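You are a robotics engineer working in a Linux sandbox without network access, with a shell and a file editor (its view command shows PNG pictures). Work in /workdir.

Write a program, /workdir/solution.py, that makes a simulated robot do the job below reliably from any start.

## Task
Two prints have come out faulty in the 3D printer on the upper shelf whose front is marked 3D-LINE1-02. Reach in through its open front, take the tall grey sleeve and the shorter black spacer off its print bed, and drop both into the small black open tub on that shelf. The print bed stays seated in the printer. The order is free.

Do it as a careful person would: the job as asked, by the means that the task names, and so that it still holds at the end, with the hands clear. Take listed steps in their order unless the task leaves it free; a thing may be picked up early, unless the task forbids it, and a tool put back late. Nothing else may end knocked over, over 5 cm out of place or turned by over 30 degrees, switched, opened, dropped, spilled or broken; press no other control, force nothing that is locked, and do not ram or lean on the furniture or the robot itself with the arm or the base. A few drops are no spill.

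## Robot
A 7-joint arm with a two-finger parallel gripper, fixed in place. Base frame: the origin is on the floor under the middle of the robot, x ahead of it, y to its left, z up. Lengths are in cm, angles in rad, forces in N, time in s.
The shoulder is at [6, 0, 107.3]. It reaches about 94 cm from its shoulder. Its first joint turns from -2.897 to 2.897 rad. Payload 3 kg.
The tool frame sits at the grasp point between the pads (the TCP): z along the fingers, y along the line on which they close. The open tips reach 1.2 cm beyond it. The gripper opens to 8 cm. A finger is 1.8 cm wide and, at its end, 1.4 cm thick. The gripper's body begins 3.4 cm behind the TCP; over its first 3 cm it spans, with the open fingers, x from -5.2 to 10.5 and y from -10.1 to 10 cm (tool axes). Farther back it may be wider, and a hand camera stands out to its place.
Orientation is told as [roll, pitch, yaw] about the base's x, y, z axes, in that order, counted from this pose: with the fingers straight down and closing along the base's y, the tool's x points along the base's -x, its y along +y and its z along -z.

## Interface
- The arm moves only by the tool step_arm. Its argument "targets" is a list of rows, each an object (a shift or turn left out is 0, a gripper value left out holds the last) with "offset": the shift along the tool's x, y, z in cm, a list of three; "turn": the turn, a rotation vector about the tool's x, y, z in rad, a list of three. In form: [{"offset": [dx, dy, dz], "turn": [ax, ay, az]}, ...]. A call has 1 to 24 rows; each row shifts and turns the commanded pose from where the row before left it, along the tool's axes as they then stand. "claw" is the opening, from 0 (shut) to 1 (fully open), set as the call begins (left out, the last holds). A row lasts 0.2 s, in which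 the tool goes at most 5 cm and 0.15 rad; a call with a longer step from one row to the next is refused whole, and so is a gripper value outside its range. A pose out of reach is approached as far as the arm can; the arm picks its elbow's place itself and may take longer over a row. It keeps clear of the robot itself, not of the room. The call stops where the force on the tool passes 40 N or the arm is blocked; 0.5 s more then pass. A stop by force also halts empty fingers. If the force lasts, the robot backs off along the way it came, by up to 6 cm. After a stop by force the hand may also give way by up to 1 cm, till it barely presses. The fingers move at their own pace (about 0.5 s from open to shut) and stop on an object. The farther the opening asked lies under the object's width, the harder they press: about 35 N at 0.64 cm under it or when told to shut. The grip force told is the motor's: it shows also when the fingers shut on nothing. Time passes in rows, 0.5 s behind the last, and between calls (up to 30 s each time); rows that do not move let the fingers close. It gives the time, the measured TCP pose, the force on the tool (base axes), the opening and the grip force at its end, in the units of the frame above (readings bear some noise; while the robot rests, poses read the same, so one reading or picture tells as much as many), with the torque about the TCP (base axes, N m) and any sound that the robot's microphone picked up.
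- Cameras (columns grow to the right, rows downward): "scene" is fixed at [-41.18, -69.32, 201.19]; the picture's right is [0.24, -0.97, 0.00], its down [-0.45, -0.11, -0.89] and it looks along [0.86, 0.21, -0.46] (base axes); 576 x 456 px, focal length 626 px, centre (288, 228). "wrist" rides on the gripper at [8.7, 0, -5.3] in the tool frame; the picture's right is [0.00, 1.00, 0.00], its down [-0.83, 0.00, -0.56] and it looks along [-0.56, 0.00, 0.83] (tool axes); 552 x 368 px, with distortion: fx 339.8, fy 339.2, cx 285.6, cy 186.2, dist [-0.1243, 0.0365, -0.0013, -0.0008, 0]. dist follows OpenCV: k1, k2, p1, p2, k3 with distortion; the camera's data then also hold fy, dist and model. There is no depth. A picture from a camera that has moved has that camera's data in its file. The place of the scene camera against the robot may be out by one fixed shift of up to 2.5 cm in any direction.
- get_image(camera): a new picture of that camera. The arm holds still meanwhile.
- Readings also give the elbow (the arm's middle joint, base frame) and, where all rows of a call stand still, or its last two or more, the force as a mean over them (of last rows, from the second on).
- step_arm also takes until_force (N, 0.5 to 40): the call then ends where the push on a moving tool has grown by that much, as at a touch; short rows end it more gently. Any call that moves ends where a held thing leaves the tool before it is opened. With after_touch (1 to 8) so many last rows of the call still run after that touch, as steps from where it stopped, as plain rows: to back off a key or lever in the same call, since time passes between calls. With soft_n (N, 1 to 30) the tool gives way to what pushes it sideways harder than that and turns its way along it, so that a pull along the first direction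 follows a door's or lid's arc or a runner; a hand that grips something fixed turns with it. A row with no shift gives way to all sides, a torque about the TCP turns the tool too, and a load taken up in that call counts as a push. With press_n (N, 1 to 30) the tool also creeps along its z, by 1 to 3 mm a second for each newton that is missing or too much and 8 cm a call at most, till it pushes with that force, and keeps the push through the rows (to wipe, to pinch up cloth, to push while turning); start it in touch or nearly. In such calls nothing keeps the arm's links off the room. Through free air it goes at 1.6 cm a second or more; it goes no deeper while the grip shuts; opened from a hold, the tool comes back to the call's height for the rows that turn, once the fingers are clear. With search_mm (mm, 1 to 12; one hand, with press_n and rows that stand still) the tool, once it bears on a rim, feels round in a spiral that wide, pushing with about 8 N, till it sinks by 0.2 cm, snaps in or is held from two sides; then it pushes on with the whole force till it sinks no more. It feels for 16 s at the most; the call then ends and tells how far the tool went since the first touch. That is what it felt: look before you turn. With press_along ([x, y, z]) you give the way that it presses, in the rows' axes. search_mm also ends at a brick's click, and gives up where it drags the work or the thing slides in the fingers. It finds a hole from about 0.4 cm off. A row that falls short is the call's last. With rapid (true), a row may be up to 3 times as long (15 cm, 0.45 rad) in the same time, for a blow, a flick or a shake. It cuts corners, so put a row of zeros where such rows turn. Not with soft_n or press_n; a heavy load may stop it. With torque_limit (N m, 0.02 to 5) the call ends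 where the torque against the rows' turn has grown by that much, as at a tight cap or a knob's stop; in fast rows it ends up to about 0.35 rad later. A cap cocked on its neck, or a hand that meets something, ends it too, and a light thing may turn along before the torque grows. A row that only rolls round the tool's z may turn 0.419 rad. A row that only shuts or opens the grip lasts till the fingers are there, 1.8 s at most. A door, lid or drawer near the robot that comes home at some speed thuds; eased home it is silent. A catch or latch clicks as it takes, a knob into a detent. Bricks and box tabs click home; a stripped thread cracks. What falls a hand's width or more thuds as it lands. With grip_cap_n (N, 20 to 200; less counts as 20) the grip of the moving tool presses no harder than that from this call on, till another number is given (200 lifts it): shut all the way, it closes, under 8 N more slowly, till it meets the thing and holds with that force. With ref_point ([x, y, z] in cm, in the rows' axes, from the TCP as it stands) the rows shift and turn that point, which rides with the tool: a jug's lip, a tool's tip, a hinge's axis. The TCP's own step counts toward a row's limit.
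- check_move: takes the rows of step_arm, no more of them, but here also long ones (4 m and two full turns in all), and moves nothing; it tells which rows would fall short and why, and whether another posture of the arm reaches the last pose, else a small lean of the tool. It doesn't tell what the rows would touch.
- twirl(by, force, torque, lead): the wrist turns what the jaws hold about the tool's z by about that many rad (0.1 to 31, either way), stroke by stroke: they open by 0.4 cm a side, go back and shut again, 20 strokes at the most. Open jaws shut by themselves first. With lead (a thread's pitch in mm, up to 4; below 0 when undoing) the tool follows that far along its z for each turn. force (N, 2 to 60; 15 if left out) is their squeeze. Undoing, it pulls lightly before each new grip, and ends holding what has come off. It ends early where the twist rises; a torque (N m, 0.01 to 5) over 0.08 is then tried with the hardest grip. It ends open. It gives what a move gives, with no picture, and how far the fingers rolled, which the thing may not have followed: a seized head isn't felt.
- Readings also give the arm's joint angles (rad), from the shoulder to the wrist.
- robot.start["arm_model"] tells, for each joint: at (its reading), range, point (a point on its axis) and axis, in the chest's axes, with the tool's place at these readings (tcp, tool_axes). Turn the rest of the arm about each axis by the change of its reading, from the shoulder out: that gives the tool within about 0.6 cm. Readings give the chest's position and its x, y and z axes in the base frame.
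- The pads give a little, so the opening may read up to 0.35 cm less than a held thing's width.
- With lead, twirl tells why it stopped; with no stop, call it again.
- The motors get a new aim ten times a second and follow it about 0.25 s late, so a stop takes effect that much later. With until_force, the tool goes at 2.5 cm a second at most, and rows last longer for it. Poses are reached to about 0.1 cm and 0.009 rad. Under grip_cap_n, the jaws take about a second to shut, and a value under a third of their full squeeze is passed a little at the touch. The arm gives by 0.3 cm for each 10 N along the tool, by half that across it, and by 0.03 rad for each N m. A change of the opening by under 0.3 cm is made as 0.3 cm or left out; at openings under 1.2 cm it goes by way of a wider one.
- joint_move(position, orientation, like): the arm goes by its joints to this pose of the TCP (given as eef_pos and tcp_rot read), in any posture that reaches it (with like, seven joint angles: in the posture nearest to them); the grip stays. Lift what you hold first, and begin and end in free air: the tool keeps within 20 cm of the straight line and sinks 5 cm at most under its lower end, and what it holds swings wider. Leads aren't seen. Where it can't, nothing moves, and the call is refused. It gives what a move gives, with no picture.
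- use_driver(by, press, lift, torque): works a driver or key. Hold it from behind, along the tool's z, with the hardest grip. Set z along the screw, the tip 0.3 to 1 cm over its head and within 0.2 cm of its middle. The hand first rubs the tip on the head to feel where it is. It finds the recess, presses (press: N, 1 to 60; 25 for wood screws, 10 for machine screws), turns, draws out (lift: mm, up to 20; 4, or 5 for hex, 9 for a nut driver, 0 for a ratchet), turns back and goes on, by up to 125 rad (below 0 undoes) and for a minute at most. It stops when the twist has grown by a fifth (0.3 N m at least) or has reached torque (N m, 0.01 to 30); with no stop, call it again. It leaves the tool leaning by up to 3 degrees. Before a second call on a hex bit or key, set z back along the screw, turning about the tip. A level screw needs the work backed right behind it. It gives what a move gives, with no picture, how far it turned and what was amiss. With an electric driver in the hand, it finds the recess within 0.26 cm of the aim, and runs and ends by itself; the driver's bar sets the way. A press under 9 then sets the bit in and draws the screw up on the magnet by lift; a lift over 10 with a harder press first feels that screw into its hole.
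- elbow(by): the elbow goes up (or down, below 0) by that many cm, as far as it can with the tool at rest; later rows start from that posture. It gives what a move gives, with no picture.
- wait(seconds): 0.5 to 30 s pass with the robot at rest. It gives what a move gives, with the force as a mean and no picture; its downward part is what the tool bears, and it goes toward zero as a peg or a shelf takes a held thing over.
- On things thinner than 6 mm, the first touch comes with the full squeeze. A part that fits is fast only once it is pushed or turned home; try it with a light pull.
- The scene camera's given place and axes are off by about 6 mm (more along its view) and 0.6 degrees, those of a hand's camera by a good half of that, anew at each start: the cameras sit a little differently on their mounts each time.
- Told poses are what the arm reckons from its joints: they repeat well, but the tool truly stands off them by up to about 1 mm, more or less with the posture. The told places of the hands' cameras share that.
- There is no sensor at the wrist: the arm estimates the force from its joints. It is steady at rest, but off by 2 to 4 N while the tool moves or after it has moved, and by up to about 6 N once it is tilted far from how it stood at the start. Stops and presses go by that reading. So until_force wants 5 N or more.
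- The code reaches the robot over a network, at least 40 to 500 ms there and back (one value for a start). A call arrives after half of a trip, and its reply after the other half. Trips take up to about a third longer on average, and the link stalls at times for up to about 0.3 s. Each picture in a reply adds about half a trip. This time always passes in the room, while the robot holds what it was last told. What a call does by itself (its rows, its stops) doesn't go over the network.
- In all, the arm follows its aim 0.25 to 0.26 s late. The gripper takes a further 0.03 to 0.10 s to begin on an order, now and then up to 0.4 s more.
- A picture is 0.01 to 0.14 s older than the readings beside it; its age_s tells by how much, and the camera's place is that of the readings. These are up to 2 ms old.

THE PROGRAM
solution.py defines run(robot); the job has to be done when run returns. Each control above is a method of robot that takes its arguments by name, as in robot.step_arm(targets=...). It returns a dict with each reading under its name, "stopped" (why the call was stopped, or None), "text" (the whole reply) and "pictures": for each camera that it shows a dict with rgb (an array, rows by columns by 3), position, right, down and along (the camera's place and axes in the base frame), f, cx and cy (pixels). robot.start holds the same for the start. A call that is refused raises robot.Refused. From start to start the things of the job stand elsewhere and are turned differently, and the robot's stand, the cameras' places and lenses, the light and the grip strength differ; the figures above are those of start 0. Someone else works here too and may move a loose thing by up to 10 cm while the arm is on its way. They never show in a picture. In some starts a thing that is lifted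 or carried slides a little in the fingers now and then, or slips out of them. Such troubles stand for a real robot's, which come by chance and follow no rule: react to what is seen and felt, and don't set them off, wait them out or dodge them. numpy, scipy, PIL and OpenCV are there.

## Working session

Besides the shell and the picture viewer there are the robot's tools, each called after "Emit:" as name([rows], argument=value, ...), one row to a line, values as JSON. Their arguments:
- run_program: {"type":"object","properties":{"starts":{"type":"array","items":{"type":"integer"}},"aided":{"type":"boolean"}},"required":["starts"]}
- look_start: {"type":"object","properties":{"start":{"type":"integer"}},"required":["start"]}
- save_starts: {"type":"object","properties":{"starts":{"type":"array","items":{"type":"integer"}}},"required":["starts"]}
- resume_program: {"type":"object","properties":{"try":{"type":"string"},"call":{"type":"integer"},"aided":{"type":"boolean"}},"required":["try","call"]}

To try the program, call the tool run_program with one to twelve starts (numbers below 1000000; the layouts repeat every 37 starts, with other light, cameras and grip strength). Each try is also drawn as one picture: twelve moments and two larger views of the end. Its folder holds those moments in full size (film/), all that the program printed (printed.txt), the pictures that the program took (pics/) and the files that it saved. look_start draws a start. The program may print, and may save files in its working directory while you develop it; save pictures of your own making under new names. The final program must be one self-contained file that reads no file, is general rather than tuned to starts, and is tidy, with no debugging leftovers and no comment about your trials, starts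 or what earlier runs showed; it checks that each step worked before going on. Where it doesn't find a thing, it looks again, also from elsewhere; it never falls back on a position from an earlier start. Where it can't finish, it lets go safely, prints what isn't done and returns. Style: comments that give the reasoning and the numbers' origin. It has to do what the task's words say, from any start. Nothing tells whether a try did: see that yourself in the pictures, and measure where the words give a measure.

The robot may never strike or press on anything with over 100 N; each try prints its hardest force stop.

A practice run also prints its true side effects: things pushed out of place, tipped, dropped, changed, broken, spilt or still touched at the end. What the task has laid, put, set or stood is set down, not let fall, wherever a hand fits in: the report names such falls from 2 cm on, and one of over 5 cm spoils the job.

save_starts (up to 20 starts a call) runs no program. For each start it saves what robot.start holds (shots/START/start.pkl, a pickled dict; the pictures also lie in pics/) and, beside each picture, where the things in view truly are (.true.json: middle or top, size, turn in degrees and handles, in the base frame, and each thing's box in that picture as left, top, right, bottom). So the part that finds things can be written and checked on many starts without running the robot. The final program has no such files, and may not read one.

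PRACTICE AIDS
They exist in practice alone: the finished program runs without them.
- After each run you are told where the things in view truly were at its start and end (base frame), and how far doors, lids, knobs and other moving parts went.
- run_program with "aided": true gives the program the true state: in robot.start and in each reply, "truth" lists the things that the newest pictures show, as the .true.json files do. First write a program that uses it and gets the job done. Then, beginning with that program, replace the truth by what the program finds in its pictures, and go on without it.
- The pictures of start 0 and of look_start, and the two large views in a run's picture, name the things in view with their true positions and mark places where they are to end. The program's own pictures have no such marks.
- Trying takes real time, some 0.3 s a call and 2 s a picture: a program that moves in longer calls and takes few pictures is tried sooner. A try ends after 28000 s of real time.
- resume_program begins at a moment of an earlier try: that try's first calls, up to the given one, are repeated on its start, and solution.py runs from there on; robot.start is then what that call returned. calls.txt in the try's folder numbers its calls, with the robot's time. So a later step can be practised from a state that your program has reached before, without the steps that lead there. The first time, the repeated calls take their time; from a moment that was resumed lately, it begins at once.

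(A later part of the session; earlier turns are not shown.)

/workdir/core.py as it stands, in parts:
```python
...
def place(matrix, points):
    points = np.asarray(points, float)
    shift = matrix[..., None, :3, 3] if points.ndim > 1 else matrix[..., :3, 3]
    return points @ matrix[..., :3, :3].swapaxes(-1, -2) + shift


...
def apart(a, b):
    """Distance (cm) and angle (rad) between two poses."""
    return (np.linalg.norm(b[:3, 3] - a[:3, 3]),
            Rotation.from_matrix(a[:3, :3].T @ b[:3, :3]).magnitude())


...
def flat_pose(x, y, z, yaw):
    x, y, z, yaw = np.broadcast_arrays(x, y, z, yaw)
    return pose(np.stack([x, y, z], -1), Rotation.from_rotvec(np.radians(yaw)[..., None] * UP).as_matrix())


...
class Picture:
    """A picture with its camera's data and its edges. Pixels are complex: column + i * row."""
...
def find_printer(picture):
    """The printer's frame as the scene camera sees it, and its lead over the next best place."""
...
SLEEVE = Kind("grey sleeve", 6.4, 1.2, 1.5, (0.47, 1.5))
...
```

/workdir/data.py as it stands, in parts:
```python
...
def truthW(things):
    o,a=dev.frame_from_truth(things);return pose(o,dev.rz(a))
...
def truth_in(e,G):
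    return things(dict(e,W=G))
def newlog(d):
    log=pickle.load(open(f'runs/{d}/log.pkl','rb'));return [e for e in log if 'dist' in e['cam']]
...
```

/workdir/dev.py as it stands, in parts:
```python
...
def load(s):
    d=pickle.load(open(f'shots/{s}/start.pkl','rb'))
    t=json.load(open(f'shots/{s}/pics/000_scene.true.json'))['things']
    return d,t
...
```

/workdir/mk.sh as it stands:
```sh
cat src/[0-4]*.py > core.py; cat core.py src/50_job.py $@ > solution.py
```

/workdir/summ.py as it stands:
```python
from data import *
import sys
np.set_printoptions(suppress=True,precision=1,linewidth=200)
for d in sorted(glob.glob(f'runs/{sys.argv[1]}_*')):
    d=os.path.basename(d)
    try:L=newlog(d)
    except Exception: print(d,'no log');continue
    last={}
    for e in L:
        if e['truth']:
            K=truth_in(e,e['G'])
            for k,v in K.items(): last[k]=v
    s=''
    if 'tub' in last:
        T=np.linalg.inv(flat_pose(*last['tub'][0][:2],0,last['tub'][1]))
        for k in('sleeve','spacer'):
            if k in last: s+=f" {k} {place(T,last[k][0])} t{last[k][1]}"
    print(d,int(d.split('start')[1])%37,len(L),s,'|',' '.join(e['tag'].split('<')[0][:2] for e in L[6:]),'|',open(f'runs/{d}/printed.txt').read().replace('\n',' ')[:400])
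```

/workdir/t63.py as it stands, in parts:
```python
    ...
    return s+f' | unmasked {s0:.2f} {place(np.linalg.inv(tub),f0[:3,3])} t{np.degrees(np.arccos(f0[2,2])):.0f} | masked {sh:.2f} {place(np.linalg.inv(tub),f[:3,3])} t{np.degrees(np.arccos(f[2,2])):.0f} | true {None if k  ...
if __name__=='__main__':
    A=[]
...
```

Emit:
run_program(starts=[112,113,114,117,118,119,120,121], aided=true)

```text
start 112: the program ran to its end; ended at 195 s after 66 calls; force stops 0; side effects: none; picture: runs/029_start112/film.png
truly, at the start (base frame, cm): printed sleeve middle [47.4, -40.3, 151.7], turned -135.0 degrees; purge tub middle [19.7, -63.3, 142.8], turned -72.0 degrees; printed spacer middle [53.4, -33.6, 150.5], turned -135.0 degrees
truly, at the end (base frame, cm): purge tub middle [20.9, -62.8, 142.8], turned -72.0 degrees; printed spacer middle [22.4, -61.0, 143.5], turned 175.0 degrees; upper right printer start key middle [25.9, -44.8, 141.7], slid to -0.0 (shut 0.0, open 0.2); upper right printer bed-down key middle [22.5, -48.2, 141.7], slid to -0.0 (shut 0.0, open 0.2); upper right printer top lid middle [50.7, -41.6, 175.2], turned to -0.0 degrees (shut 0.0, open 100.0); print bed middle [51.5, -42.5, 148.1], turned -135.0 degrees; upper right printer middle [51.5, -42.5, 157.2], turned -135.0 degrees; upper right printer bed lift middle [54.1, -45.1, 146.6], slid to -0.0 (shut -0.2, open 16.9)
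truly, parts that move: upper right printer bed lift slides from -2 (shut) to 169 (open) mm: -0 at the start, -0 to -0 on the way, -0 at the end; upper right printer top lid turns from 0 (shut) to 100 (open) degrees: -0 at the start, -0 to -0 on the way, -0 at the end; upper right printer start key slides from 0 (shut) to 2 (open) mm: -0 at the start, -0 to -0 on the way, -0 at the end; upper right printer bed-down key slides from 0 (shut) to 2 (open) mm: -0 at the start, -0 to -0 on the way, -0 at the end
Trying again: the black spacer is no longer where it was.

start 113: the program ran to its end; ended at 162 s after 58 calls; force stops 0; side effects: none; picture: runs/029_start113/film.png
truly, at the start (base frame, cm): printed sleeve middle [54.4, -40.3, 151.7], turned -135.0 degrees; purge tub middle [25.2, -63.8, 142.8], turned -40.0 degrees; printed spacer middle [60.5, -33.6, 150.5], turned -135.0 degrees; printed spacer middle [70.7, -2.8, 140.9], turned -135.0 degrees; upper right printer power switch middle [63.5, -13.8, 142.0], turned to 11.0 degrees (shut -11.0, open 11.0)
truly, at the end (base frame, cm): printed sleeve middle [22.0, -63.3, 142.5], turned 173.0 degrees; purge tub middle [23.9, -62.8, 142.8], turned -48.0 degrees; upper right printer start key middle [32.9, -44.8, 141.7], slid to -0.0 (shut 0.0, open 0.2); upper right printer bed-down key middle [29.6, -48.2, 141.7], slid to -0.0 (shut 0.0, open 0.2); upper right printer top lid middle [57.8, -41.6, 175.2], turned to -0.0 degrees (shut 0.0, open 100.0); print bed middle [58.6, -42.5, 148.1], turned -135.0 degrees; upper right printer middle [58.6, -42.5, 157.2], turned -135.0 degrees; upper right printer bed lift middle [61.2, -45.1, 146.6], slid to -0.0 (shut -0.2, open 16.9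); upper right printer power switch middle [63.5, -13.8, 142.0], turned to 11.0 degrees (shut -11.0, open 11.0)
truly, parts that move: upper right printer power switch turns from -11 (shut) to 11 (open) degrees: 11 at the start, 11 to 11 on the way, 11 at the end; upper right printer print head slides from -211 (shut) to 211 (open) mm: -205 at the start, -205 to -205 on the way, -205 at the end; upper right printer bed lift slides from -2 (shut) to 169 (open) mm: -0 at the start, -0 to -0 on the way, -0 at the end; upper right printer top lid turns from 0 (shut) to 100 (open) degrees: -0 at the start, -0 to -0 on the way, -0 at the end; upper right dry box latch turns from 0 (shut) to 80 (open) degrees: 0 at the start, 0 to 0 on the way, 0 at the end; upper right printer start key slides from 0 (shut) to 2 (open) mm: -0 at the start, -0 to -0 on the way, -0 at the end; upper right printer bed-down key slides from 0 (shut) to 2 (open) mm: -0 at the start, -0 to -0 on the way, -0 at the end
jam at 0.9 [-1.07 -2.5   1.02]

start 114: the program ran to its end; ended at 144 s after 47 calls; force stops 0; side effects: none; picture: runs/029_start114/film.png
truly, at the start (base frame, cm): printed sleeve middle [58.0, 50.9, 151.7], turned -45.0 degrees; purge tub middle [73.9, 18.2, 142.8], turned -81.0 degrees; printed spacer middle [51.3, 56.9, 150.5], turned -45.0 degrees; upper right printer bed-down key middle [65.9, 26.0, 141.7], slid to -0.0 (shut 0.0, open 0.2); upper right printer start key middle [62.5, 29.4, 141.7], slid to -0.0 (shut 0.0, open 0.2)
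truly, at the end (base frame, cm): printed sleeve middle [74.8, 20.7, 142.5], turned -117.0 degrees; purge tub middle [73.7, 19.5, 142.8], turned -76.0 degrees; printed spacer middle [58.4, 62.0, 150.5], turned -45.0 degrees; upper right printer start key middle [62.5, 29.4, 141.7], slid to -0.0 (shut 0.0, open 0.2); upper right printer bed-down key middle [65.9, 26.0, 141.7], slid to -0.0 (shut 0.0, open 0.2); upper right printer top lid middle [59.3, 54.2, 175.2], turned to -0.0 degrees (shut 0.0, open 100.0); print bed middle [60.2, 55.1, 148.1], turned -45.0 degrees; upper right printer middle [60.2, 55.1, 157.2], turned -45.0 degrees; upper right printer bed lift middle [62.7, 57.7, 146.6], slid to -0.0 (shut -0.2, open 16.9)
truly, parts that move: upper right printer bed-down key slides from 0 (shut) to 2 (open) mm: -0 at the start, -0 to -0 on the way, -0 at the end; upper right printer start key slides from 0 (shut) to 2 (open) mm: -0 at the start, -0 to -0 on the way, -0 at the end; upper right printer top lid turns from 0 (shut) to 100 (open) degrees: -0 at the start, -0 to -0 on the way, -0 at the end; upper right printer bed lift slides from -2 (shut) to 169 (open) mm: -0 at the start, -0 to -0 on the way, -0 at the end; upper right printer power switch turns from -11 (shut) to 11 (open) degrees: 11 at the start, 11 to 11 on the way, 11 at the end
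Trying again: the black spacer is no longer where it was.
Trying again: the arm has no room to grip the black spacer.
Trying again: the arm has no room to grip the black spacer.
Giving up: the arm has no room to grip the black spacer.
Not done: the black spacer isn't known to be in the tub.

start 117: the program ran to its end; ended at 155 s after 57 calls; force stops 0; side effects: none; picture: runs/029_start117/film.png
truly, at the start (base frame, cm): printed sleeve middle [62.0, -5.0, 151.7], turned -90.0 degrees; purge tub middle [57.0, -40.1, 142.8], turned 72.0 degrees; printed spacer middle [61.5, 4.0, 150.5], turned -90.0 degrees; upper right printer start key middle [50.0, -23.4, 141.7], slid to -0.0 (shut 0.0, open 0.2); upper right printer bed-down key middle [50.0, -28.2, 141.7], slid to -0.0 (shut 0.0, open 0.2); print bed middle [66.5, -3.6, 148.1], turned -90.0 degrees; upper right printer bed lift middle [70.1, -3.6, 146.6], slid to -0.0 (shut -0.2, open 16.9); upper right printer middle [66.5, -3.6, 157.2], turned -90.0 degrees
truly, at the end (base frame, cm): purge tub middle [56.6, -39.9, 142.8], turned 72.0 degrees; upper right printer start key middle [50.0, -23.4, 141.7], slid to -0.0 (shut 0.0, open 0.2); upper right printer bed-down key middle [50.0, -28.2, 141.7], slid to -0.0 (shut 0.0, open 0.2); upper right printer top lid middle [65.3, -3.6, 175.2], turned to -0.0 degrees (shut 0.0, open 100.0); print bed middle [66.5, -3.6, 148.1], turned -90.0 degrees; upper right printer middle [66.5, -3.6, 157.2], turned -90.0 degrees; upper right printer bed lift middle [70.1, -3.6, 146.6], slid to -0.0 (shut -0.2, open 16.9)
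truly, parts that move: upper right printer start key slides from 0 (shut) to 2 (open) mm: -0 at the start, -0 to -0 on the way, -0 at the end; upper right printer bed-down key slides from 0 (shut) to 2 (open) mm: -0 at the start, -0 to -0 on the way, -0 at the end; upper right printer bed lift slides from -2 (shut) to 169 (open) mm: -0 at the start, -0 to -0 on the way, -0 at the end; upper right printer top lid turns from 0 (shut) to 100 (open) degrees: -0 at the start, -0 to -0 on the way, -0 at the end; upper right printer power switch turns from -11 (shut) to 11 (open) degrees: 11 at the start, 11 to 11 on the way, 11 at the end
jam at 1.1 [-3.73  2.13  0.11]

start 118: the program ran to its end; ended at 149 s after 57 calls; force stops 0; side effects: none; picture: runs/029_start118/film.png
truly, at the start (base frame, cm): printed sleeve middle [33.2, -54.4, 151.7], turned -135.0 degrees; purge tub middle [0.1, -73.6, 142.8], turned 24.0 degrees; printed spacer middle [39.2, -47.7, 150.5], turned -135.0 degrees; printed spacer middle [49.5, -17.0, 140.9], turned -135.0 degrees; upper right printer power switch middle [42.3, -27.9, 142.0], turned to 11.0 degrees (shut -11.0, open 11.0)
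truly, at the end (base frame, cm): printed sleeve middle [2.5, -74.5, 142.5], turned 150.0 degrees; purge tub middle [1.0, -73.1, 142.8], turned 30.0 degrees; printed spacer middle [1.6, -71.2, 140.6], turned -159.0 degrees; upper right printer start key middle [11.7, -59.0, 141.7], slid to -0.0 (shut 0.0, open 0.2); upper right printer bed-down key middle [8.3, -62.4, 141.7], slid to -0.0 (shut 0.0, open 0.2); upper right printer top lid middle [36.6, -55.8, 175.2], turned to -0.0 degrees (shut 0.0, open 100.0); print bed middle [37.4, -56.6, 148.1], turned -135.0 degrees; upper right printer middle [37.4, -56.6, 157.2], turned -135.0 degrees; upper right printer bed lift middle [40.0, -59.2, 146.6], slid to -0.0 (shut -0.2, open 16.9); upper right printer power switch middle [42.3, -27.9, 142.0], turned to 11.0 degrees (shut -11.0, open 11.0)
truly, parts that move: upper right printer power switch turns from -11 (shut) to 11 (open) degrees: 11 at the start, 11 to 11 on the way, 11 at the end; upper right dry box latch turns from 0 (shut) to 80 (open) degrees: 0 at the start, 0 to 0 on the way, 0 at the end; upper right printer start key slides from 0 (shut) to 2 (open) mm: -0 at the start, -0 to -0 on the way, -0 at the end; upper right printer bed-down key slides from 0 (shut) to 2 (open) mm: -0 at the start, -0 to -0 on the way, -0 at the end; upper right printer top lid turns from 0 (shut) to 100 (open) degrees: -0 at the start, -0 to -0 on the way, -0 at the end; upper right printer bed lift slides from -2 (shut) to 169 (open) mm: -0 at the start, -0 to -0 on the way, -0 at the end
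jam at 1.5 [ 2.17 -0.27  0.51]

start 119: the program ran to its end; ended at 163 s after 60 calls; force stops 0; side effects: none; picture: runs/029_start119/film.png
truly, at the start (base frame, cm): printed sleeve middle [47.0, -10.0, 151.7], turned -90.0 degrees; purge tub middle [38.8, -47.1, 142.8], turned -46.0 degrees; printed spacer middle [46.5, -1.0, 150.5], turned -90.0 degrees; lower right printer top lid middle [53.0, 2.1, 91.0], turned to -0.0 degrees (shut 0.0, open 100.0); lower right printer middle [54.2, 2.1, 73.0], turned -90.0 degrees; upper right printer power switch middle [34.7, 15.2, 142.0], turned to 11.0 degrees (shut -11.0, open 11.0)
truly, at the end (base frame, cm): purge tub middle [38.6, -46.7, 142.8], turned -48.0 degrees; printed spacer middle [41.3, -45.6, 143.1], turned -147.0 degrees; upper right printer start key middle [35.0, -28.4, 141.7], slid to -0.0 (shut 0.0, open 0.2); upper right printer bed-down key middle [35.0, -33.2, 141.7], slid to -0.0 (shut 0.0, open 0.2); upper right printer top lid middle [50.3, -8.6, 175.2], turned to -0.0 degrees (shut 0.0, open 100.0); print bed middle [51.5, -8.6, 148.1], turned -90.0 degrees; upper right printer middle [51.5, -8.6, 157.2], turned -90.0 degrees; upper right printer bed lift middle [55.1, -8.6, 146.6], slid to -0.0 (shut -0.2, open 16.9)
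truly, parts that move: lower right printer top lid turns from 0 (shut) to 100 (open) degrees: -0 at the start, -0 to -0 on the way, -0 at the end; upper right printer power switch turns from -11 (shut) to 11 (open) degrees: 11 at the start, 11 to 11 on the way, 11 at the end; upper right printer top lid turns from 0 (shut) to 100 (open) degrees: -0 at the start, -0 to -0 on the way, -0 at the end; upper right printer start key slides from 0 (shut) to 2 (open) mm: -0 at the start, -0 to -0 on the way, -0 at the end; upper right printer bed-down key slides from 0 (shut) to 2 (open) mm: -0 at the start, -0 to -0 on the way, -0 at the end; upper right printer bed lift slides from -2 (shut) to 169 (open) mm: -0 at the start, -0 to -0 on the way, -0 at the end

start 120: the program ran to its end; ended at 27 s after 5 calls; force stops 0; side effects: none; picture: runs/029_start120/film.png
truly, at the start (base frame, cm): purge tub middle [16.7, -73.5, 142.8], turned -138.0 degrees; upper right dry box latch middle [80.2, -6.5, 165.0], turned to 0.0 degrees (shut 0.0, open 80.0)
truly, at the end (base frame, cm): purge tub middle [16.7, -73.5, 142.8], turned -138.0 degrees; lower right dry box latch middle [81.1, -9.2, 80.8], turned to 0.0 degrees (shut 0.0, open 80.0)
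truly, parts that move: upper right dry box latch turns from 0 (shut) to 80 (open) degrees: 0 at the start, 0 to 0 on the way, 0 at the end; lower right dry box latch turns from 0 (shut) to 80 (open) degrees: 0 at the start, 0 to 0 on the way, 0 at the end
Giving up: the scene camera doesn't show the printer.
Not done: the grey sleeve isn't known to be in the tub.
Not done: the black spacer isn't known to be in the tub.

start 121: the program ran to its end; ended at 171 s after 66 calls; force stops 0; side effects: none; picture: runs/029_start121/film.png
truly, at the start (base frame, cm): printed sleeve middle [40.3, 40.3, 151.7], turned -45.0 degrees; purge tub middle [60.4, 8.6, 142.8], turned 39.0 degrees; printed spacer middle [33.6, 46.3, 150.5], turned -45.0 degrees; upper right printer bed-down key middle [48.2, 15.4, 141.7], slid to -0.0 (shut 0.0, open 0.2); upper right printer start key middle [44.8, 18.8, 141.7], slid to -0.0 (shut 0.0, open 0.2)
truly, at the end (base frame, cm): purge tub middle [59.2, 8.7, 142.8], turned 36.0 degrees; printed spacer middle [56.6, 10.4, 143.3], turned -117.0 degrees; upper right printer start key middle [44.8, 18.8, 141.7], slid to -0.0 (shut 0.0, open 0.2); upper right printer bed-down key middle [48.2, 15.4, 141.7], slid to -0.0 (shut 0.0, open 0.2); upper right printer top lid middle [41.6, 43.6, 175.2], turned to -0.0 degrees (shut 0.0, open 100.0); print bed middle [42.5, 44.5, 148.1], turned -45.0 degrees; upper right printer middle [42.5, 44.5, 157.2], turned -45.0 degrees; upper right printer bed lift middle [45.1, 47.0, 146.6], slid to 0.0 (shut -0.2, open 16.9)
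truly, parts that move: upper right printer bed-down key slides from 0 (shut) to 2 (open) mm: -0 at the start, -0 to -0 on the way, -0 at the end; upper right printer start key slides from 0 (shut) to 2 (open) mm: -0 at the start, -0 to -0 on the way, -0 at the end; upper right printer bed lift slides from -2 (shut) to 169 (open) mm: -0 at the start, -0 to -0 on the way, 0 at the end; upper right printer top lid turns from 0 (shut) to 100 (open) degrees: -0 at the start, -0 to -0 on the way, -0 at the end; upper right printer power switch turns from -11 (shut) to 11 (open) degrees: 11 at the start, 11 to 11 on the way, 11 at the end
Trying again: the black spacer is no longer where it was.
```

```bash
cd /workdir && export OMP_NUM_THREADS=1 && python summ.py 029 | cut -c1-170; cat src/32_printer.py; cat runs/029_start120/calls.txt | cut -c1-150; ls runs/029_start120/pics; python - <<'EOF'
import cv2,glob,numpy as np
f=sorted(glob.glob('/workdir/runs/029_start120/pics/*scene.png'))
cv2.imwrite('/workdir/view/s.png',np.hstack([cv2.imread(x) for x in f[:3]]))
EOF
```

```text
029_start112 1 25  sleeve [  0.4  -0.2 140.7] t93 spacer [ -1.2   2.  143.5] t19 | si si si ai le le ch lo lo si lo si si si ai le le ch lo | Trying again: the black spac
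029_start113 2 23  sleeve [ -0.9  -1.7 142.5] t0 spacer [  1.4   1.4 140.4] t95 | si si si ai le le ch lo si si si ai ai le le ch lo | jam at 0.9 [-1.07 -2.5   1.02] 
029_start114 3 18  sleeve [  0.9  -1.4 142.5] t0 spacer [ 44.9   4.6 150.5] t0 | si si si ai le le ch lo si lo lo lo | Trying again: the black spacer is no longer where i
029_start117 6 22  sleeve [  1.    0.3 140.6] t93 spacer [ -1.3   0.1 140.4] t95 | si si si ai le le ch lo si si si ai le le ch lo | jam at 1.1 [-3.73  2.13  0.11] 
029_start118 7 22  sleeve [  0.6  -2.  142.5] t0 spacer [  1.5   1.3 140.6] t101 | si si si ai le le ch lo si si si ai le le ch lo | jam at 1.5 [ 2.17 -0.27  0.51] 
029_start119 8 23  sleeve [ -1.1   0.4 140.7] t93 spacer [  1.    2.7 143.1] t27 | si si si ai le le ch lo lo si si si ai le le ch lo | 
029_start120 9 0  |  | Giving up: the scene camera doesn't show the printer. Not done: the grey sleeve isn't known to be in the tub. Not done: the black spacer isn't know
029_start121 10 25  sleeve [  0.1  -0.5 140.7] t93 spacer [ -1.1   2.9 143.3] t22 | si si si ai le le ch lo lo si lo si si si ai le le ch lo | Trying again: the black spa


def mirrored(corners):
    return np.concatenate([strokes(np.multiply(corners, (1, side, 1))) for side in (-1, 1)])


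# The printer's outlines: the bed, the display's lit field, the base's front and the side walls.
BODY_EDGES = np.concatenate([
    oblong((-8, 8), (-17.45, 17.45), BED_Z, chamfer=1.5),
    oblong((-15.35, -11.05), (-5.05, 5.05), 144.85, chamfer=0.2, spacing=0.5),
    mirrored([(FRONT_U, 0, 139.45), (FRONT_U, 27.7, 139.45)]),
    mirrored([(FRONT_U, 0, 144.65), (FRONT_U, 27.7, 144.65)]),
    mirrored([(-15, SIDE_V, 144.7), (-11, SIDE_V, 144.6), (-2.8, SIDE_V, 149.5), (2.3, SIDE_V, 168.5)])])
# The grid printed on the bed has 7 by 3 fields.
GRID_EDGES = np.concatenate(
    [strokes([(-4.6, v, BED_Z), (6.4, v, BED_Z)]) for v in np.linspace(-13.9, 13.9, 8)]
    + [strokes([(u, -13.9, BED_Z), (u, 13.9, BED_Z)]) for u in np.linspace(-4.6, 6.4, 4)])
# The roof with the round badge on its front.
ROOF_EDGES = np.concatenate([
    oblong((FRONT_U, 16.5), (-SIDE_V, SIDE_V), ROOF_Z, chamfer=1.5),
    mirrored([(FRONT_U, 0, 168.5), (FRONT_U, 27.7, 168.5), (FRONT_U, 27.7, ROOF_Z)]),
    mirrored([(-15, SIDE_V, 168.5), (2, SIDE_V, 168.5)]),
    laid(pose((FRONT_U, 0, 172), turned("y", 90)), ring(2.0, 0))])


# The marking 3D-LINE1-02 on the base's front: where each sign begins (v), and its strokes in mm.
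SIGNS = [
    (14.07, [(0, 25), (5, 30), (14, 30), (19, 26), (17, 18), (9, 16), (18, 13), (20, 7), (16, 0), (6, 0),
             (0, 6)]),
    (11.0, [(0, 0), (0, 30), (13, 30), (22, 26), (25, 16), (22, 5), (13, 0), (0, 0)]),
    (7.8, [(0, 11), (11, 11)]),
    (5.8, [(0, 31), (0, 0), (19, 0)]),
    (3.0, [(0, 31), (0, -1)]),
    (1.67, [(0, -1), (0, 31), (23, 0), (23, 31)]),
    (-1.9, [(23, 30), (0, 30), (0, 0), (24, 0)]), (-1.9, [(0, 16), (22, 16)]),
    (-5.03, [(1, 25), (11, 30), (11, 0)]), (-5.03, [(0, 0), (20, 0)]),
    (-7.6, [(0, 11), (11, 11)]),
    (-9.4, [(10, 31), (2, 27), (0, 15), (2, 3), (10, -1), (17, 3), (19, 15), (17, 27), (10, 31)]),
    (-12.17, [(0, 25), (4, 30), (13, 31), (18, 25), (16, 18), (4, 8), (0, 0), (20, 0)])]
MARKING = [strokes([(FRONT_U, v - x / 10, 140.43 + y / 10) for x, y in corners], 0.4)
           for v, corners in SIGNS]


def read_marking(picture, printer):
    """Shares of the marking's strokes that are darker than both sides: of all, and of the last 2."""
    samples = np.concatenate(MARKING)
    aside = 55 * np.cross(samples[:, 1] - samples[:, 0], (1, 0, 0))  # 0.55 cm, clear of the ink
    shifts = grid([0], *2 * [np.arange(-0.9, 1, 0.15)])[:, None]
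    left, middle, right = (picture.sample(picture.grey, picture.project(place(printer, points + shifts)))
                           for points in (samples[:, 0] + aside, samples[:, 0], samples[:, 0] - aside))
    inked = (middle > 0) & (middle < 0.9 * np.minimum(left, right))
    inked = inked[inked.sum(1).argmax()]
    return inked.mean(), inked[-len(MARKING[-1]):].mean()


def find_printer(picture):
    """The printer's frame as the scene camera sees it, and its lead over the next best place."""
    edges = np.concatenate([BODY_EDGES, ROOF_EDGES])
    # Anywhere within the arm's reach, with its open front toward the robot. The height is free
    # because the camera's given place may be out by 3 cm.
    options = grid(np.arange(-20, 111, 2.5), np.arange(-100, 101, 2.5), [-1.5, 1.5], np.arange(-36, 37, 4))
    offsets = options[:, :2] - SHOULDER[:2]
    options[:, 3] += np.degrees(np.arctan2(offsets[:, 1], offsets[:, 0]))
    options = options[np.abs(np.linalg.norm(offsets, axis=1) - 65) < 30]

    def score(options, blur=6):
        return picture.support(laid(flat_pose(*options.T), edges[::4]), blur).mean(1)

    guesses = [evolve(lambda options: score(options, 3), guess, (2, 2, 1.5, 2), rounds=6)
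               for guess in best_of(options, score, 30, (5, 5, 5, 8))]
    results = []
    for guess, _ in sorted(guesses, key=lambda guess: -guess[1])[:12]:
        found, share = fit([picture], lambda x, _: laid(flat_pose(*x), edges), guess, (3, 3, 3, 3), (6, 3))
        results.append((found, share + read_marking(picture, flat_pose(*found))[0]))
    best, match = best_fit(results)
    rival = max([0.5] + [match for found, match in results if np.linalg.norm(found - best) > 10])
    return flat_pose(*best[:2], 0, best[3]), match - rival


def nudge(parameters):
    """A small change of pose from three shifts (cm) and three turns (degrees)."""
    return pose(parameters[:3], Rotation.from_rotvec(np.radians(parameters[3:])).as_matrix())


def register(pictures, search):
    """Where the hand camera's pictures show the printer, and how the camera sits on its mount.

    Both are given as changes to what the pictures' camera poses assume. The printer is sought
    that many cm around. Also gives the share of the outline in view that fits.
    """
    edges = np.concatenate([BODY_EDGES, GRID_EDGES])

    def score(options):
        samples = laid(flat_pose(*options.T), edges[::3])
        return sum(picture.support(samples, 4).mean(1) for picture in pictures)

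    def outline(x, picture):
        mount = picture.camera @ np.linalg.inv(nudge(x[3:])) @ np.linalg.inv(picture.camera)
        return laid(mount @ flat_pose(x[0], x[1], 0, x[2]), edges)

    steps = np.arange(-search, search + 0.1, 0.5)
    guesses = best_of(grid(steps, steps, [0], steps[::2]), score, 3, 1.5)
    # The mount is out by about 0.35 cm and 0.35 degrees.
    spread = np.r_[2, 2, 2, np.full(6, 0.35)]
    found, share = best_fit(fit(pictures, outline, np.r_[u, v, yaw, np.zeros(6)], spread, (10, 5, 2.5))
                            for u, v, _, yaw in guesses)
    in_view = np.mean([picture.read(picture.free, picture.project(edges[:, 0])) for picture in pictures])
    return flat_pose(*found[:2], 0, found[2]), nudge(found[3:]), share / max(in_view, 0.1)
1 9.6 s step_arm
2 9.7 s get_image
3 19.8 s step_arm
4 19.9 s get_image
5 26.6 s get_image
000_scene.json
000_scene.png
000_wrist.json
000_wrist.png
003_scene.json
003_scene.png
006_scene.json
006_scene.png
007_scene.json
007_scene.png
```

View /workdir/view/s.png

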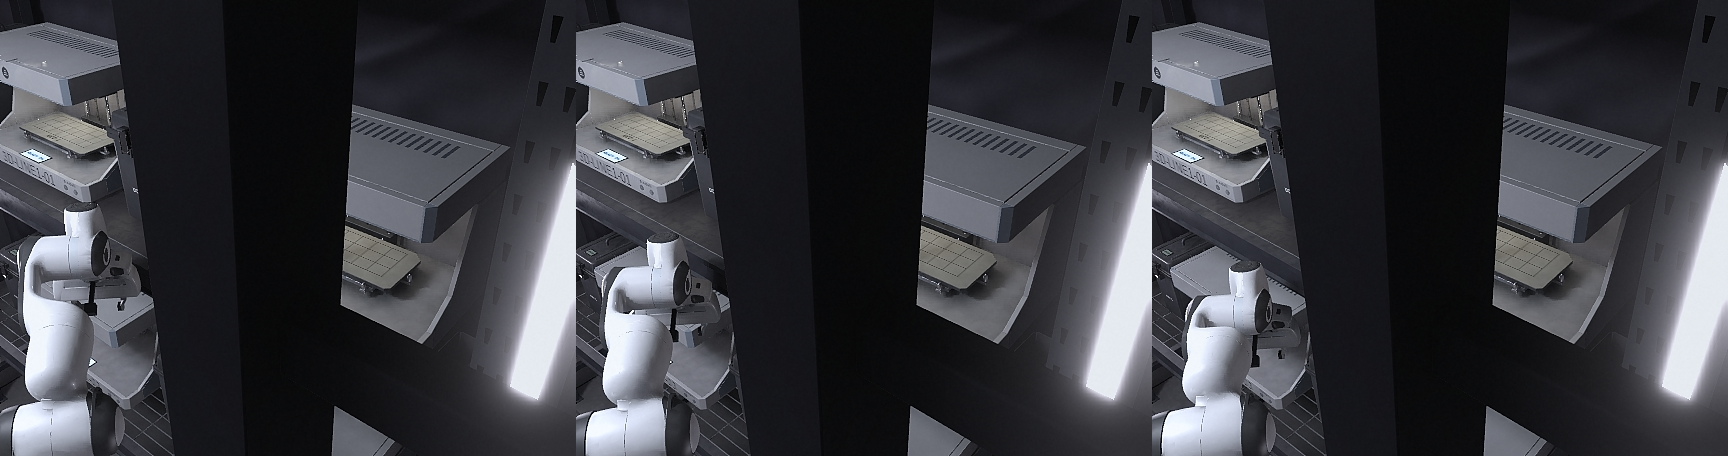

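Emit:
save_starts(starts=[120,1040,1041,1042,1043,1044,1045,1046,1047,1048,1049,1050,1051,1052,1053,1054,1055,1056,1057,1058])

```text
shots/120: start.pkl, pics/000_scene.true.json, pics/000_wrist.true.json
shots/1040: start.pkl, pics/000_scene.true.json, pics/000_wrist.true.json
shots/1041: start.pkl, pics/000_scene.true.json, pics/000_wrist.true.json
shots/1042: start.pkl, pics/000_scene.true.json, pics/000_wrist.true.json
shots/1043: start.pkl, pics/000_scene.true.json, pics/000_wrist.true.json
shots/1044: start.pkl, pics/000_scene.true.json, pics/000_wrist.true.json
shots/1045: start.pkl, pics/000_scene.true.json, pics/000_wrist.true.json
shots/1046: start.pkl, pics/000_scene.true.json, pics/000_wrist.true.json
shots/1047: start.pkl, pics/000_scene.true.json, pics/000_wrist.true.json
shots/1048: start.pkl, pics/000_scene.true.json, pics/000_wrist.true.json
shots/1049: start.pkl, pics/000_scene.true.json, pics/000_wrist.true.json
shots/1050: start.pkl, pics/000_scene.true.json, pics/000_wrist.true.json
shots/1051: start.pkl, pics/000_scene.true.json, pics/000_wrist.true.json
shots/1052: start.pkl, pics/000_scene.true.json, pics/000_wrist.true.json
shots/1053: start.pkl, pics/000_scene.true.json, pics/000_wrist.true.json
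shots/1054: start.pkl, pics/000_scene.true.json, pics/000_wrist.true.json
shots/1055: start.pkl, pics/000_scene.true.json, pics/000_wrist.true.json
shots/1056: start.pkl, pics/000_scene.true.json, pics/000_wrist.true.json
shots/1057: start.pkl, pics/000_scene.true.json, pics/000_wrist.true.json
shots/1058: start.pkl, pics/000_scene.true.json, pics/000_wrist.true.json
```

```bash
cd /workdir && sed -n 1,60p dev.py; python - <<'EOF'
import json,glob
import numpy as np
np.set_printoptions(suppress=True,precision=1,linewidth=200)
import sys;sys.path.insert(0,'/workdir')
from data import *
for s in (9,46,83,120,1008,1045):
    f=glob.glob(f'runs/*_start{s}/pics/000_scene.json')+glob.glob(f'shots/{s}/pics/*scene.json')
    if f:
        c=json.load(open(f[0]));print(s,c['position'],np.round(c['along'],2),c['f'])
EOF
```

```text
import pickle, json, numpy as np, cv2
def rz(a):
    c,s=np.cos(a),np.sin(a); return np.array([[c,-s,0],[s,c,0],[0,0,1.]])
def frame_from_truth(things):
    sl=[x for x in things if x['name']=='printed sleeve'][0]
    a=np.radians(sl['yaw']+90)
    R=rz(a); o=np.array([*sl['centre'][:2],0])-R@np.array([-4.5,-1.4,0])
    return o,a
def load(s):
    d=pickle.load(open(f'shots/{s}/start.pkl','rb'))
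    t=json.load(open(f'shots/{s}/pics/000_scene.true.json'))['things']
    return d,t
def project(cam,P):
    P=np.atleast_2d(P)-cam['position'];R=np.array([cam['right'],cam['down'],cam['along']]);c=P@R.T
    x,y=c[:,0]/c[:,2],c[:,1]/c[:,2]
    if 'dist' in cam:
        k1,k2,p1,p2,k3=cam['dist'];r=x*x+y*y;g=1+k1*r+k2*r*r+k3*r**3
        x,y=x*g+2*p1*x*y+p2*(r+2*x*x),y*g+p1*(r+2*y*y)+2*p2*x*y
    return np.c_[cam['f']*x+cam['cx'],cam.get('fy',cam['f'])*y+cam['cy']],c[:,2]
def ray(cam,uv):
    K=np.array([[cam['f'],0,cam['cx']],[0,cam.get('fy',cam['f']),cam['cy']],[0,0,1]])
    n=cv2.undistortPointsIter(np.array(uv,float).reshape(-1,1,2),K,np.array(cam.get('dist',np.zeros(5)),float),None,None,(3,30,1e-8)).reshape(-1,2)
    d=np.c_[n,np.ones(len(n))]@np.array([cam['right'],cam['down'],cam['along']]);return d/np.linalg.norm(d,axis=1)[:,None]
def show(cam,g=0.6,z=1):
    im=(255*(cam['rgb']/255.)**g).astype(np.uint8)[:,:,::-1].copy()
    return cv2.resize(im,None,fx=z,fy=z,interpolation=cv2.INTER_CUBIC)
def local(cam,o,a):
    R=rz(a);c=dict(cam);c['position']=R.T@(np.array(cam['position'])-o)
    for k in('right','down','along'):c[k]=R.T@np.array(cam[k])
    return c
def rectify(cam,org,ex,ey,w,h,ppc,g=0.6):
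    xs,ys=np.meshgrid(np.arange(int(w*ppc))/ppc,np.arange(int(h*ppc))/ppc)
    P=np.array(org)+xs.reshape(-1,1)*np.array(ex)+ys.reshape(-1,1)*np.array(ey)
    uv,z=project(cam,P);
    c=(P-cam['position'])@np.array([cam['right'],cam['down'],cam['along']]).T
    uv[(z<=0)|(np.hypot(c[:,0],c[:,1])>1.4*z)]=-10
    m=uv.reshape(*xs.shape,2).astype(np.float32)
    return cv2.remap(show(cam,g),m[...,0],m[...,1],cv2.INTER_CUBIC)
def ticks(im,x0,sx,y0,sy,ppc,step=5):
    h,w=im.shape[:2]
    for k in range(-300,300):
        x=(k-x0)*sx*ppc;y=(k-y0)*sy*ppc
        if 0<=x<w:
            cv2.line(im,(int(round(x)),0),(int(round(x)),12 if k%step==0 else 5),(0,255,255),1)
            if k%step==0:cv2.putText(im,str(k),(int(x)-10,26),0,0.4,(0,255,255),1)
        if 0<=y<h:
            cv2.line(im,(0,int(round(y))),(12 if k%step==0 else 5,int(round(y))),(0,255,255),1)
            if k%step==0:cv2.putText(im,str(k),(14,int(y)+4),0,0.4,(0,255,255),1)
    return im
def tri(obs):
    A=np.zeros((3,3));b=np.zeros(3)
    for c,uv in obs:
        d=ray(c,[uv])[0];M=np.eye(3)-np.outer(d,d);A+=M;b+=M@c['position']
    P=np.linalg.solve(A,b);return P.round(2),[round(float(np.linalg.norm(project(c,P)[0][0]-uv)),1) for c,uv in obs]
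9 [-34.54, -34.54, 214.84] [ 0.8 -0.1 -0.6] 546.7
46 [-26.99, -33.03, 223.1] [ 0.7 -0.2 -0.7] 539.9
83 [-24.07, -40.54, 226.29] [ 0.7 -0.1 -0.7] 560.5
120 [-68.52, -33.58, 227.58] [ 0.8 -0.1 -0.5] 626.4
1008 [-32.78, -28.4, 216.05] [ 0.8 -0.2 -0.6] 532.9
1045 [-29.32, -31.27, 220.47] [ 0.7 -0.2 -0.7] 537.0
```

Emit:
save_starts(starts=[1059,1060,1061,1062,1063,1064,1065,1066,1067,1068,1069,1070,1071,1072,1073,1074,1075,1076,1077,1078])

```text
shots/1059: start.pkl, pics/000_scene.true.json, pics/000_wrist.true.json
shots/1060: start.pkl, pics/000_scene.true.json, pics/000_wrist.true.json
shots/1061: start.pkl, pics/000_scene.true.json, pics/000_wrist.true.json
shots/1062: start.pkl, pics/000_scene.true.json, pics/000_wrist.true.json
shots/1063: start.pkl, pics/000_scene.true.json, pics/000_wrist.true.json
shots/1064: start.pkl, pics/000_scene.true.json, pics/000_wrist.true.json
shots/1065: start.pkl, pics/000_scene.true.json, pics/000_wrist.true.json
shots/1066: start.pkl, pics/000_scene.true.json, pics/000_wrist.true.json
shots/1067: start.pkl, pics/000_scene.true.json, pics/000_wrist.true.json
shots/1068: start.pkl, pics/000_scene.true.json, pics/000_wrist.true.json
shots/1069: start.pkl, pics/000_scene.true.json, pics/000_wrist.true.json
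shots/1070: start.pkl, pics/000_scene.true.json, pics/000_wrist.true.json
shots/1071: start.pkl, pics/000_scene.true.json, pics/000_wrist.true.json
shots/1072: start.pkl, pics/000_scene.true.json, pics/000_wrist.true.json
shots/1073: start.pkl, pics/000_scene.true.json, pics/000_wrist.true.json
shots/1074: start.pkl, pics/000_scene.true.json, pics/000_wrist.true.json
shots/1075: start.pkl, pics/000_scene.true.json, pics/000_wrist.true.json
shots/1076: start.pkl, pics/000_scene.true.json, pics/000_wrist.true.json
shots/1077: start.pkl, pics/000_scene.true.json, pics/000_wrist.true.json
shots/1078: start.pkl, pics/000_scene.true.json, pics/000_wrist.true.json
```

Emit:
save_starts(starts=[1079,1080,1081,1082,1083,1084,1085,1086,1087,1088,1089,1090,1091,1092,1093,1094,1095,1096,1097,1098])

```text
shots/1079: start.pkl, pics/000_scene.true.json, pics/000_wrist.true.json
shots/1080: start.pkl, pics/000_scene.true.json, pics/000_wrist.true.json
shots/1081: start.pkl, pics/000_scene.true.json, pics/000_wrist.true.json
shots/1082: start.pkl, pics/000_scene.true.json, pics/000_wrist.true.json
shots/1083: start.pkl, pics/000_scene.true.json, pics/000_wrist.true.json
shots/1084: start.pkl, pics/000_scene.true.json, pics/000_wrist.true.json
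shots/1085: start.pkl, pics/000_scene.true.json, pics/000_wrist.true.json
shots/1086: start.pkl, pics/000_scene.true.json, pics/000_wrist.true.json
shots/1087: start.pkl, pics/000_scene.true.json, pics/000_wrist.true.json
shots/1088: start.pkl, pics/000_scene.true.json, pics/000_wrist.true.json
shots/1089: start.pkl, pics/000_scene.true.json, pics/000_wrist.true.json
shots/1090: start.pkl, pics/000_scene.true.json, pics/000_wrist.true.json
shots/1091: start.pkl, pics/000_scene.true.json, pics/000_wrist.true.json
shots/1092: start.pkl, pics/000_scene.true.json, pics/000_wrist.true.json
shots/1093: start.pkl, pics/000_scene.true.json, pics/000_wrist.true.json
shots/1094: start.pkl, pics/000_scene.true.json, pics/000_wrist.true.json
shots/1095: start.pkl, pics/000_scene.true.json, pics/000_wrist.true.json
shots/1096: start.pkl, pics/000_scene.true.json, pics/000_wrist.true.json
shots/1097: start.pkl, pics/000_scene.true.json, pics/000_wrist.true.json
shots/1098: start.pkl, pics/000_scene.true.json, pics/000_wrist.true.json
```

Emit:
save_starts(starts=[1099,1100,1101,1102,1103,1104,1105,1106,1107,1108,1109,1110,1111,1112,1113,1114,1115,1116,1117,1118])

```text
shots/1099: start.pkl, pics/000_scene.true.json, pics/000_wrist.true.json
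shots/1100: start.pkl, pics/000_scene.true.json, pics/000_wrist.true.json
shots/1101: start.pkl, pics/000_scene.true.json, pics/000_wrist.true.json
shots/1102: start.pkl, pics/000_scene.true.json, pics/000_wrist.true.json
shots/1103: start.pkl, pics/000_scene.true.json, pics/000_wrist.true.json
shots/1104: start.pkl, pics/000_scene.true.json, pics/000_wrist.true.json
shots/1105: start.pkl, pics/000_scene.true.json, pics/000_wrist.true.json
shots/1106: start.pkl, pics/000_scene.true.json, pics/000_wrist.true.json
shots/1107: start.pkl, pics/000_scene.true.json, pics/000_wrist.true.json
shots/1108: start.pkl, pics/000_scene.true.json, pics/000_wrist.true.json
shots/1109: start.pkl, pics/000_scene.true.json, pics/000_wrist.true.json
shots/1110: start.pkl, pics/000_scene.true.json, pics/000_wrist.true.json
shots/1111: start.pkl, pics/000_scene.true.json, pics/000_wrist.true.json
shots/1112: start.pkl, pics/000_scene.true.json, pics/000_wrist.true.json
shots/1113: start.pkl, pics/000_scene.true.json, pics/000_wrist.true.json
shots/1114: start.pkl, pics/000_scene.true.json, pics/000_wrist.true.json
shots/1115: start.pkl, pics/000_scene.true.json, pics/000_wrist.true.json
shots/1116: start.pkl, pics/000_scene.true.json, pics/000_wrist.true.json
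shots/1117: start.pkl, pics/000_scene.true.json, pics/000_wrist.true.json
shots/1118: start.pkl, pics/000_scene.true.json, pics/000_wrist.true.json
```

Emit:
save_starts(starts=[1119,1120,1121,1122,1123,1124,1125,1126,1127,1128,1129,1130,1131,1132,1133,1134,1135,1136,1137,1138])

```text
shots/1119: start.pkl, pics/000_scene.true.json, pics/000_wrist.true.json
shots/1120: start.pkl, pics/000_scene.true.json, pics/000_wrist.true.json
shots/1121: start.pkl, pics/000_scene.true.json, pics/000_wrist.true.json
shots/1122: start.pkl, pics/000_scene.true.json, pics/000_wrist.true.json
shots/1123: start.pkl, pics/000_scene.true.json, pics/000_wrist.true.json
shots/1124: start.pkl, pics/000_scene.true.json, pics/000_wrist.true.json
shots/1125: start.pkl, pics/000_scene.true.json, pics/000_wrist.true.json
shots/1126: start.pkl, pics/000_scene.true.json, pics/000_wrist.true.json
shots/1127: start.pkl, pics/000_scene.true.json, pics/000_wrist.true.json
shots/1128: start.pkl, pics/000_scene.true.json, pics/000_wrist.true.json
shots/1129: start.pkl, pics/000_scene.true.json, pics/000_wrist.true.json
shots/1130: start.pkl, pics/000_scene.true.json, pics/000_wrist.true.json
shots/1131: start.pkl, pics/000_scene.true.json, pics/000_wrist.true.json
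shots/1132: start.pkl, pics/000_scene.true.json, pics/000_wrist.true.json
shots/1133: start.pkl, pics/000_scene.true.json, pics/000_wrist.true.json
shots/1134: start.pkl, pics/000_scene.true.json, pics/000_wrist.true.json
shots/1135: start.pkl, pics/000_scene.true.json, pics/000_wrist.true.json
shots/1136: start.pkl, pics/000_scene.true.json, pics/000_wrist.true.json
shots/1137: start.pkl, pics/000_scene.true.json, pics/000_wrist.true.json
shots/1138: start.pkl, pics/000_scene.true.json, pics/000_wrist.true.json
```

Emit:
save_starts(starts=[1139,1140,1141,1142,1143,1144,1145,1146,1147,1148,1149,1150,1151,1152,1153,1154,1155,1156,1157,1158])

```text
shots/1139: start.pkl, pics/000_scene.true.json, pics/000_wrist.true.json
shots/1140: start.pkl, pics/000_scene.true.json, pics/000_wrist.true.json
shots/1141: start.pkl, pics/000_scene.true.json, pics/000_wrist.true.json
shots/1142: start.pkl, pics/000_scene.true.json, pics/000_wrist.true.json
shots/1143: start.pkl, pics/000_scene.true.json, pics/000_wrist.true.json
shots/1144: start.pkl, pics/000_scene.true.json, pics/000_wrist.true.json
shots/1145: start.pkl, pics/000_scene.true.json, pics/000_wrist.true.json
shots/1146: start.pkl, pics/000_scene.true.json, pics/000_wrist.true.json
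shots/1147: start.pkl, pics/000_scene.true.json, pics/000_wrist.true.json
shots/1148: start.pkl, pics/000_scene.true.json, pics/000_wrist.true.json
shots/1149: start.pkl, pics/000_scene.true.json, pics/000_wrist.true.json
shots/1150: start.pkl, pics/000_scene.true.json, pics/000_wrist.true.json
shots/1151: start.pkl, pics/000_scene.true.json, pics/000_wrist.true.json
shots/1152: start.pkl, pics/000_scene.true.json, pics/000_wrist.true.json
shots/1153: start.pkl, pics/000_scene.true.json, pics/000_wrist.true.json
shots/1154: start.pkl, pics/000_scene.true.json, pics/000_wrist.true.json
shots/1155: start.pkl, pics/000_scene.true.json, pics/000_wrist.true.json
shots/1156: start.pkl, pics/000_scene.true.json, pics/000_wrist.true.json
shots/1157: start.pkl, pics/000_scene.true.json, pics/000_wrist.true.json
shots/1158: start.pkl, pics/000_scene.true.json, pics/000_wrist.true.json
```

Emit:
save_starts(starts=[1159,1160,1161,1162,1163,1164,1165,1166,1167,1168,1169,1170,1171,1172,1173,1174,1175,1176,1177,1178])

```text
shots/1159: start.pkl, pics/000_scene.true.json, pics/000_wrist.true.json
shots/1160: start.pkl, pics/000_scene.true.json, pics/000_wrist.true.json
shots/1161: start.pkl, pics/000_scene.true.json, pics/000_wrist.true.json
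shots/1162: start.pkl, pics/000_scene.true.json, pics/000_wrist.true.json
shots/1163: start.pkl, pics/000_scene.true.json, pics/000_wrist.true.json
shots/1164: start.pkl, pics/000_scene.true.json, pics/000_wrist.true.json
shots/1165: start.pkl, pics/000_scene.true.json, pics/000_wrist.true.json
shots/1166: start.pkl, pics/000_scene.true.json, pics/000_wrist.true.json
shots/1167: start.pkl, pics/000_scene.true.json, pics/000_wrist.true.json
shots/1168: start.pkl, pics/000_scene.true.json, pics/000_wrist.true.json
shots/1169: start.pkl, pics/000_scene.true.json, pics/000_wrist.true.json
shots/1170: start.pkl, pics/000_scene.true.json, pics/000_wrist.true.json
shots/1171: start.pkl, pics/000_scene.true.json, pics/000_wrist.true.json
shots/1172: start.pkl, pics/000_scene.true.json, pics/000_wrist.true.json
shots/1173: start.pkl, pics/000_scene.true.json, pics/000_wrist.true.json
shots/1174: start.pkl, pics/000_scene.true.json, pics/000_wrist.true.json
shots/1175: start.pkl, pics/000_scene.true.json, pics/000_wrist.true.json
shots/1176: start.pkl, pics/000_scene.true.json, pics/000_wrist.true.json
shots/1177: start.pkl, pics/000_scene.true.json, pics/000_wrist.true.json
shots/1178: start.pkl, pics/000_scene.true.json, pics/000_wrist.true.json
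```

Emit:
save_starts(starts=[1179,1180,1181,1182,1183,1184,1185,1186,1187,1188,1189,1190,1191,1192,1193,1194,1195,1196,1197,1198])

```text
shots/1179: start.pkl, pics/000_scene.true.json, pics/000_wrist.true.json
shots/1180: start.pkl, pics/000_scene.true.json, pics/000_wrist.true.json
shots/1181: start.pkl, pics/000_scene.true.json, pics/000_wrist.true.json
shots/1182: start.pkl, pics/000_scene.true.json, pics/000_wrist.true.json
shots/1183: start.pkl, pics/000_scene.true.json, pics/000_wrist.true.json
shots/1184: start.pkl, pics/000_scene.true.json, pics/000_wrist.true.json
shots/1185: start.pkl, pics/000_scene.true.json, pics/000_wrist.true.json
shots/1186: start.pkl, pics/000_scene.true.json, pics/000_wrist.true.json
shots/1187: start.pkl, pics/000_scene.true.json, pics/000_wrist.true.json
shots/1188: start.pkl, pics/000_scene.true.json, pics/000_wrist.true.json
shots/1189: start.pkl, pics/000_scene.true.json, pics/000_wrist.true.json
shots/1190: start.pkl, pics/000_scene.true.json, pics/000_wrist.true.json
shots/1191: start.pkl, pics/000_scene.true.json, pics/000_wrist.true.json
shots/1192: start.pkl, pics/000_scene.true.json, pics/000_wrist.true.json
shots/1193: start.pkl, pics/000_scene.true.json, pics/000_wrist.true.json
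shots/1194: start.pkl, pics/000_scene.true.json, pics/000_wrist.true.json
shots/1195: start.pkl, pics/000_scene.true.json, pics/000_wrist.true.json
shots/1196: start.pkl, pics/000_scene.true.json, pics/000_wrist.true.json
shots/1197: start.pkl, pics/000_scene.true.json, pics/000_wrist.true.json
shots/1198: start.pkl, pics/000_scene.true.json, pics/000_wrist.true.json
```

```bash
cd /workdir && cat > t64.py <<'EOF'
"""find_printer on every scene picture there is"""
from data import *
import sys,time
from multiprocessing import Pool
np.set_printoptions(suppress=True,precision=1,linewidth=200)
def allscenes():
    D={}
    for f in sorted(glob.glob('runs/*_start*/pics/000_scene.json')): D[int(f.split('start')[1].split('/')[0])]=f
    for f in glob.glob('shots/*/pics/000_scene.json'): D[int(f.split('/')[1])]=f
    return D
def cam(f):
    c=json.load(open(f));c['rgb']=cv2.imread(f.replace('.json','.png'))[:,:,::-1];return c
def one(a):
    s,f=a;W=truthW(dev.load(s%37)[1]);c=cam(f);t=time.time()
    G,lead=find_printer(Picture(c));d,a=apart(G,W)
    return s,round(float(lead),2),round(float(d),1),round(float(np.degrees(a)),1),place(np.linalg.inv(W),c['position']),time.time()-t
if __name__=='__main__':
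    R=Pool(2).map(one,sorted(allscenes().items()),4);pickle.dump(R,open('t64.pkl','wb'))
    print(len(R),'time',np.mean([r[5] for r in R]),'err pct',np.percentile([r[2] for r in R],[50,90,99]))
    for r in sorted(R,key=lambda r:r[1])[:22]:print(r[0],r[0]%37,*r[1:5])
    print('worst');
    for r in sorted(R,key=lambda r:-r[2])[:8]:print(r[0],r[0]%37,*r[1:5])
EOF
sh mk.sh devlog.py; export OMP_NUM_THREADS=1; timeout 3000 python t64.py
```

```text
Still running in the background as job /tmp/bash_jobs.1000/a45ba70d9020 (pid 10360).
```

```bash
cd /workdir && export OMP_NUM_THREADS=1 && python - <<'EOF'
from data import *
np.set_printoptions(suppress=True,precision=2,linewidth=200)
for s in (112,113,114,117,118,119,121):
    L=newlog(f'029_start{s}');out=f'{s}'
    for i,e in enumerate(L):
        if e['tag'].startswith('let_go') and e['held'] and e['held'][0]==SLEEVE.name:
            K=[truth_in(x,e['G']) for x in L[i-1:i+3]]
            T=np.linalg.inv(flat_pose(*K[0]['tub'][0][:2],0,K[0]['tub'][1]))
            for k in K[1:]: out+=f" | tub {place(T,k['tub'][0])-(0,0,142.85)} sl {place(T,k['sleeve'][0]).round(1)} t{k['sleeve'][1]}" if 'tub' in k and 'sleeve' in k else ' | ?'
    print(out)
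EOF
```

```text
112 | tub [ 0.    0.   -0.05] sl [  0.1  -1.6 148.7] t5 | tub [-0.14  1.2  -0.05] sl [ -0.9   2.3 142.6] t46 | tub [-0.14  1.2  -0.05] sl [ -0.9   2.3 142.6] t46
113 | tub [ 0.    0.   -0.05] sl [  0.3  -2.  149.6] t5 | tub [-1.72 -0.13 -0.05] sl [ -2.8  -1.5 142.5] t0 | tub [-1.72 -0.13 -0.05] sl [ -2.8  -1.5 142.5] t0
114 | tub [ 0.   -0.   -0.05] sl [ -0.5  -1.8 149.6] t6 | tub [ 1.32 -0.01 -0.05] sl [  2.3  -1.3 142.5] t0 | tub [ 1.32 -0.01 -0.05] sl [  2.3  -1.3 142.5] t0
117 | tub [ 0.    0.   -0.05] sl [ -0.1  -1.7 149.8] t4 | tub [ 0.07  0.44 -0.05] sl [  1.    1.6 142.7] t42 | tub [ 0.07  0.44 -0.05] sl [  1.    1.6 142.7] t42
118 | tub [ 0.    0.   -0.05] sl [ -0.1  -1.6 149.5] t6 | tub [ 1.03  0.09 -0.05] sl [  1.9  -1.4 142.5] t0 | tub [ 1.03  0.09 -0.05] sl [  1.9  -1.4 142.5] t0
119 | tub [-0.   -0.   -0.05] sl [  0.   -2.1 148.2] t5 | tub [-0.43  0.13 -0.05] sl [ -0.6   0.6 140.7] t93 | tub [-0.43  0.13 -0.05] sl [ -0.6   0.6 140.7] t93
121 | tub [ 0.   -0.   -0.05] sl [ -0.1  -2.1 149.3] t4 | tub [-0.87  0.83 -0.05] sl [ -0.8   0.4 140.7] t93 | tub [-0.87  0.83 -0.05] sl [ -0.8   0.4 140.7] t93
```

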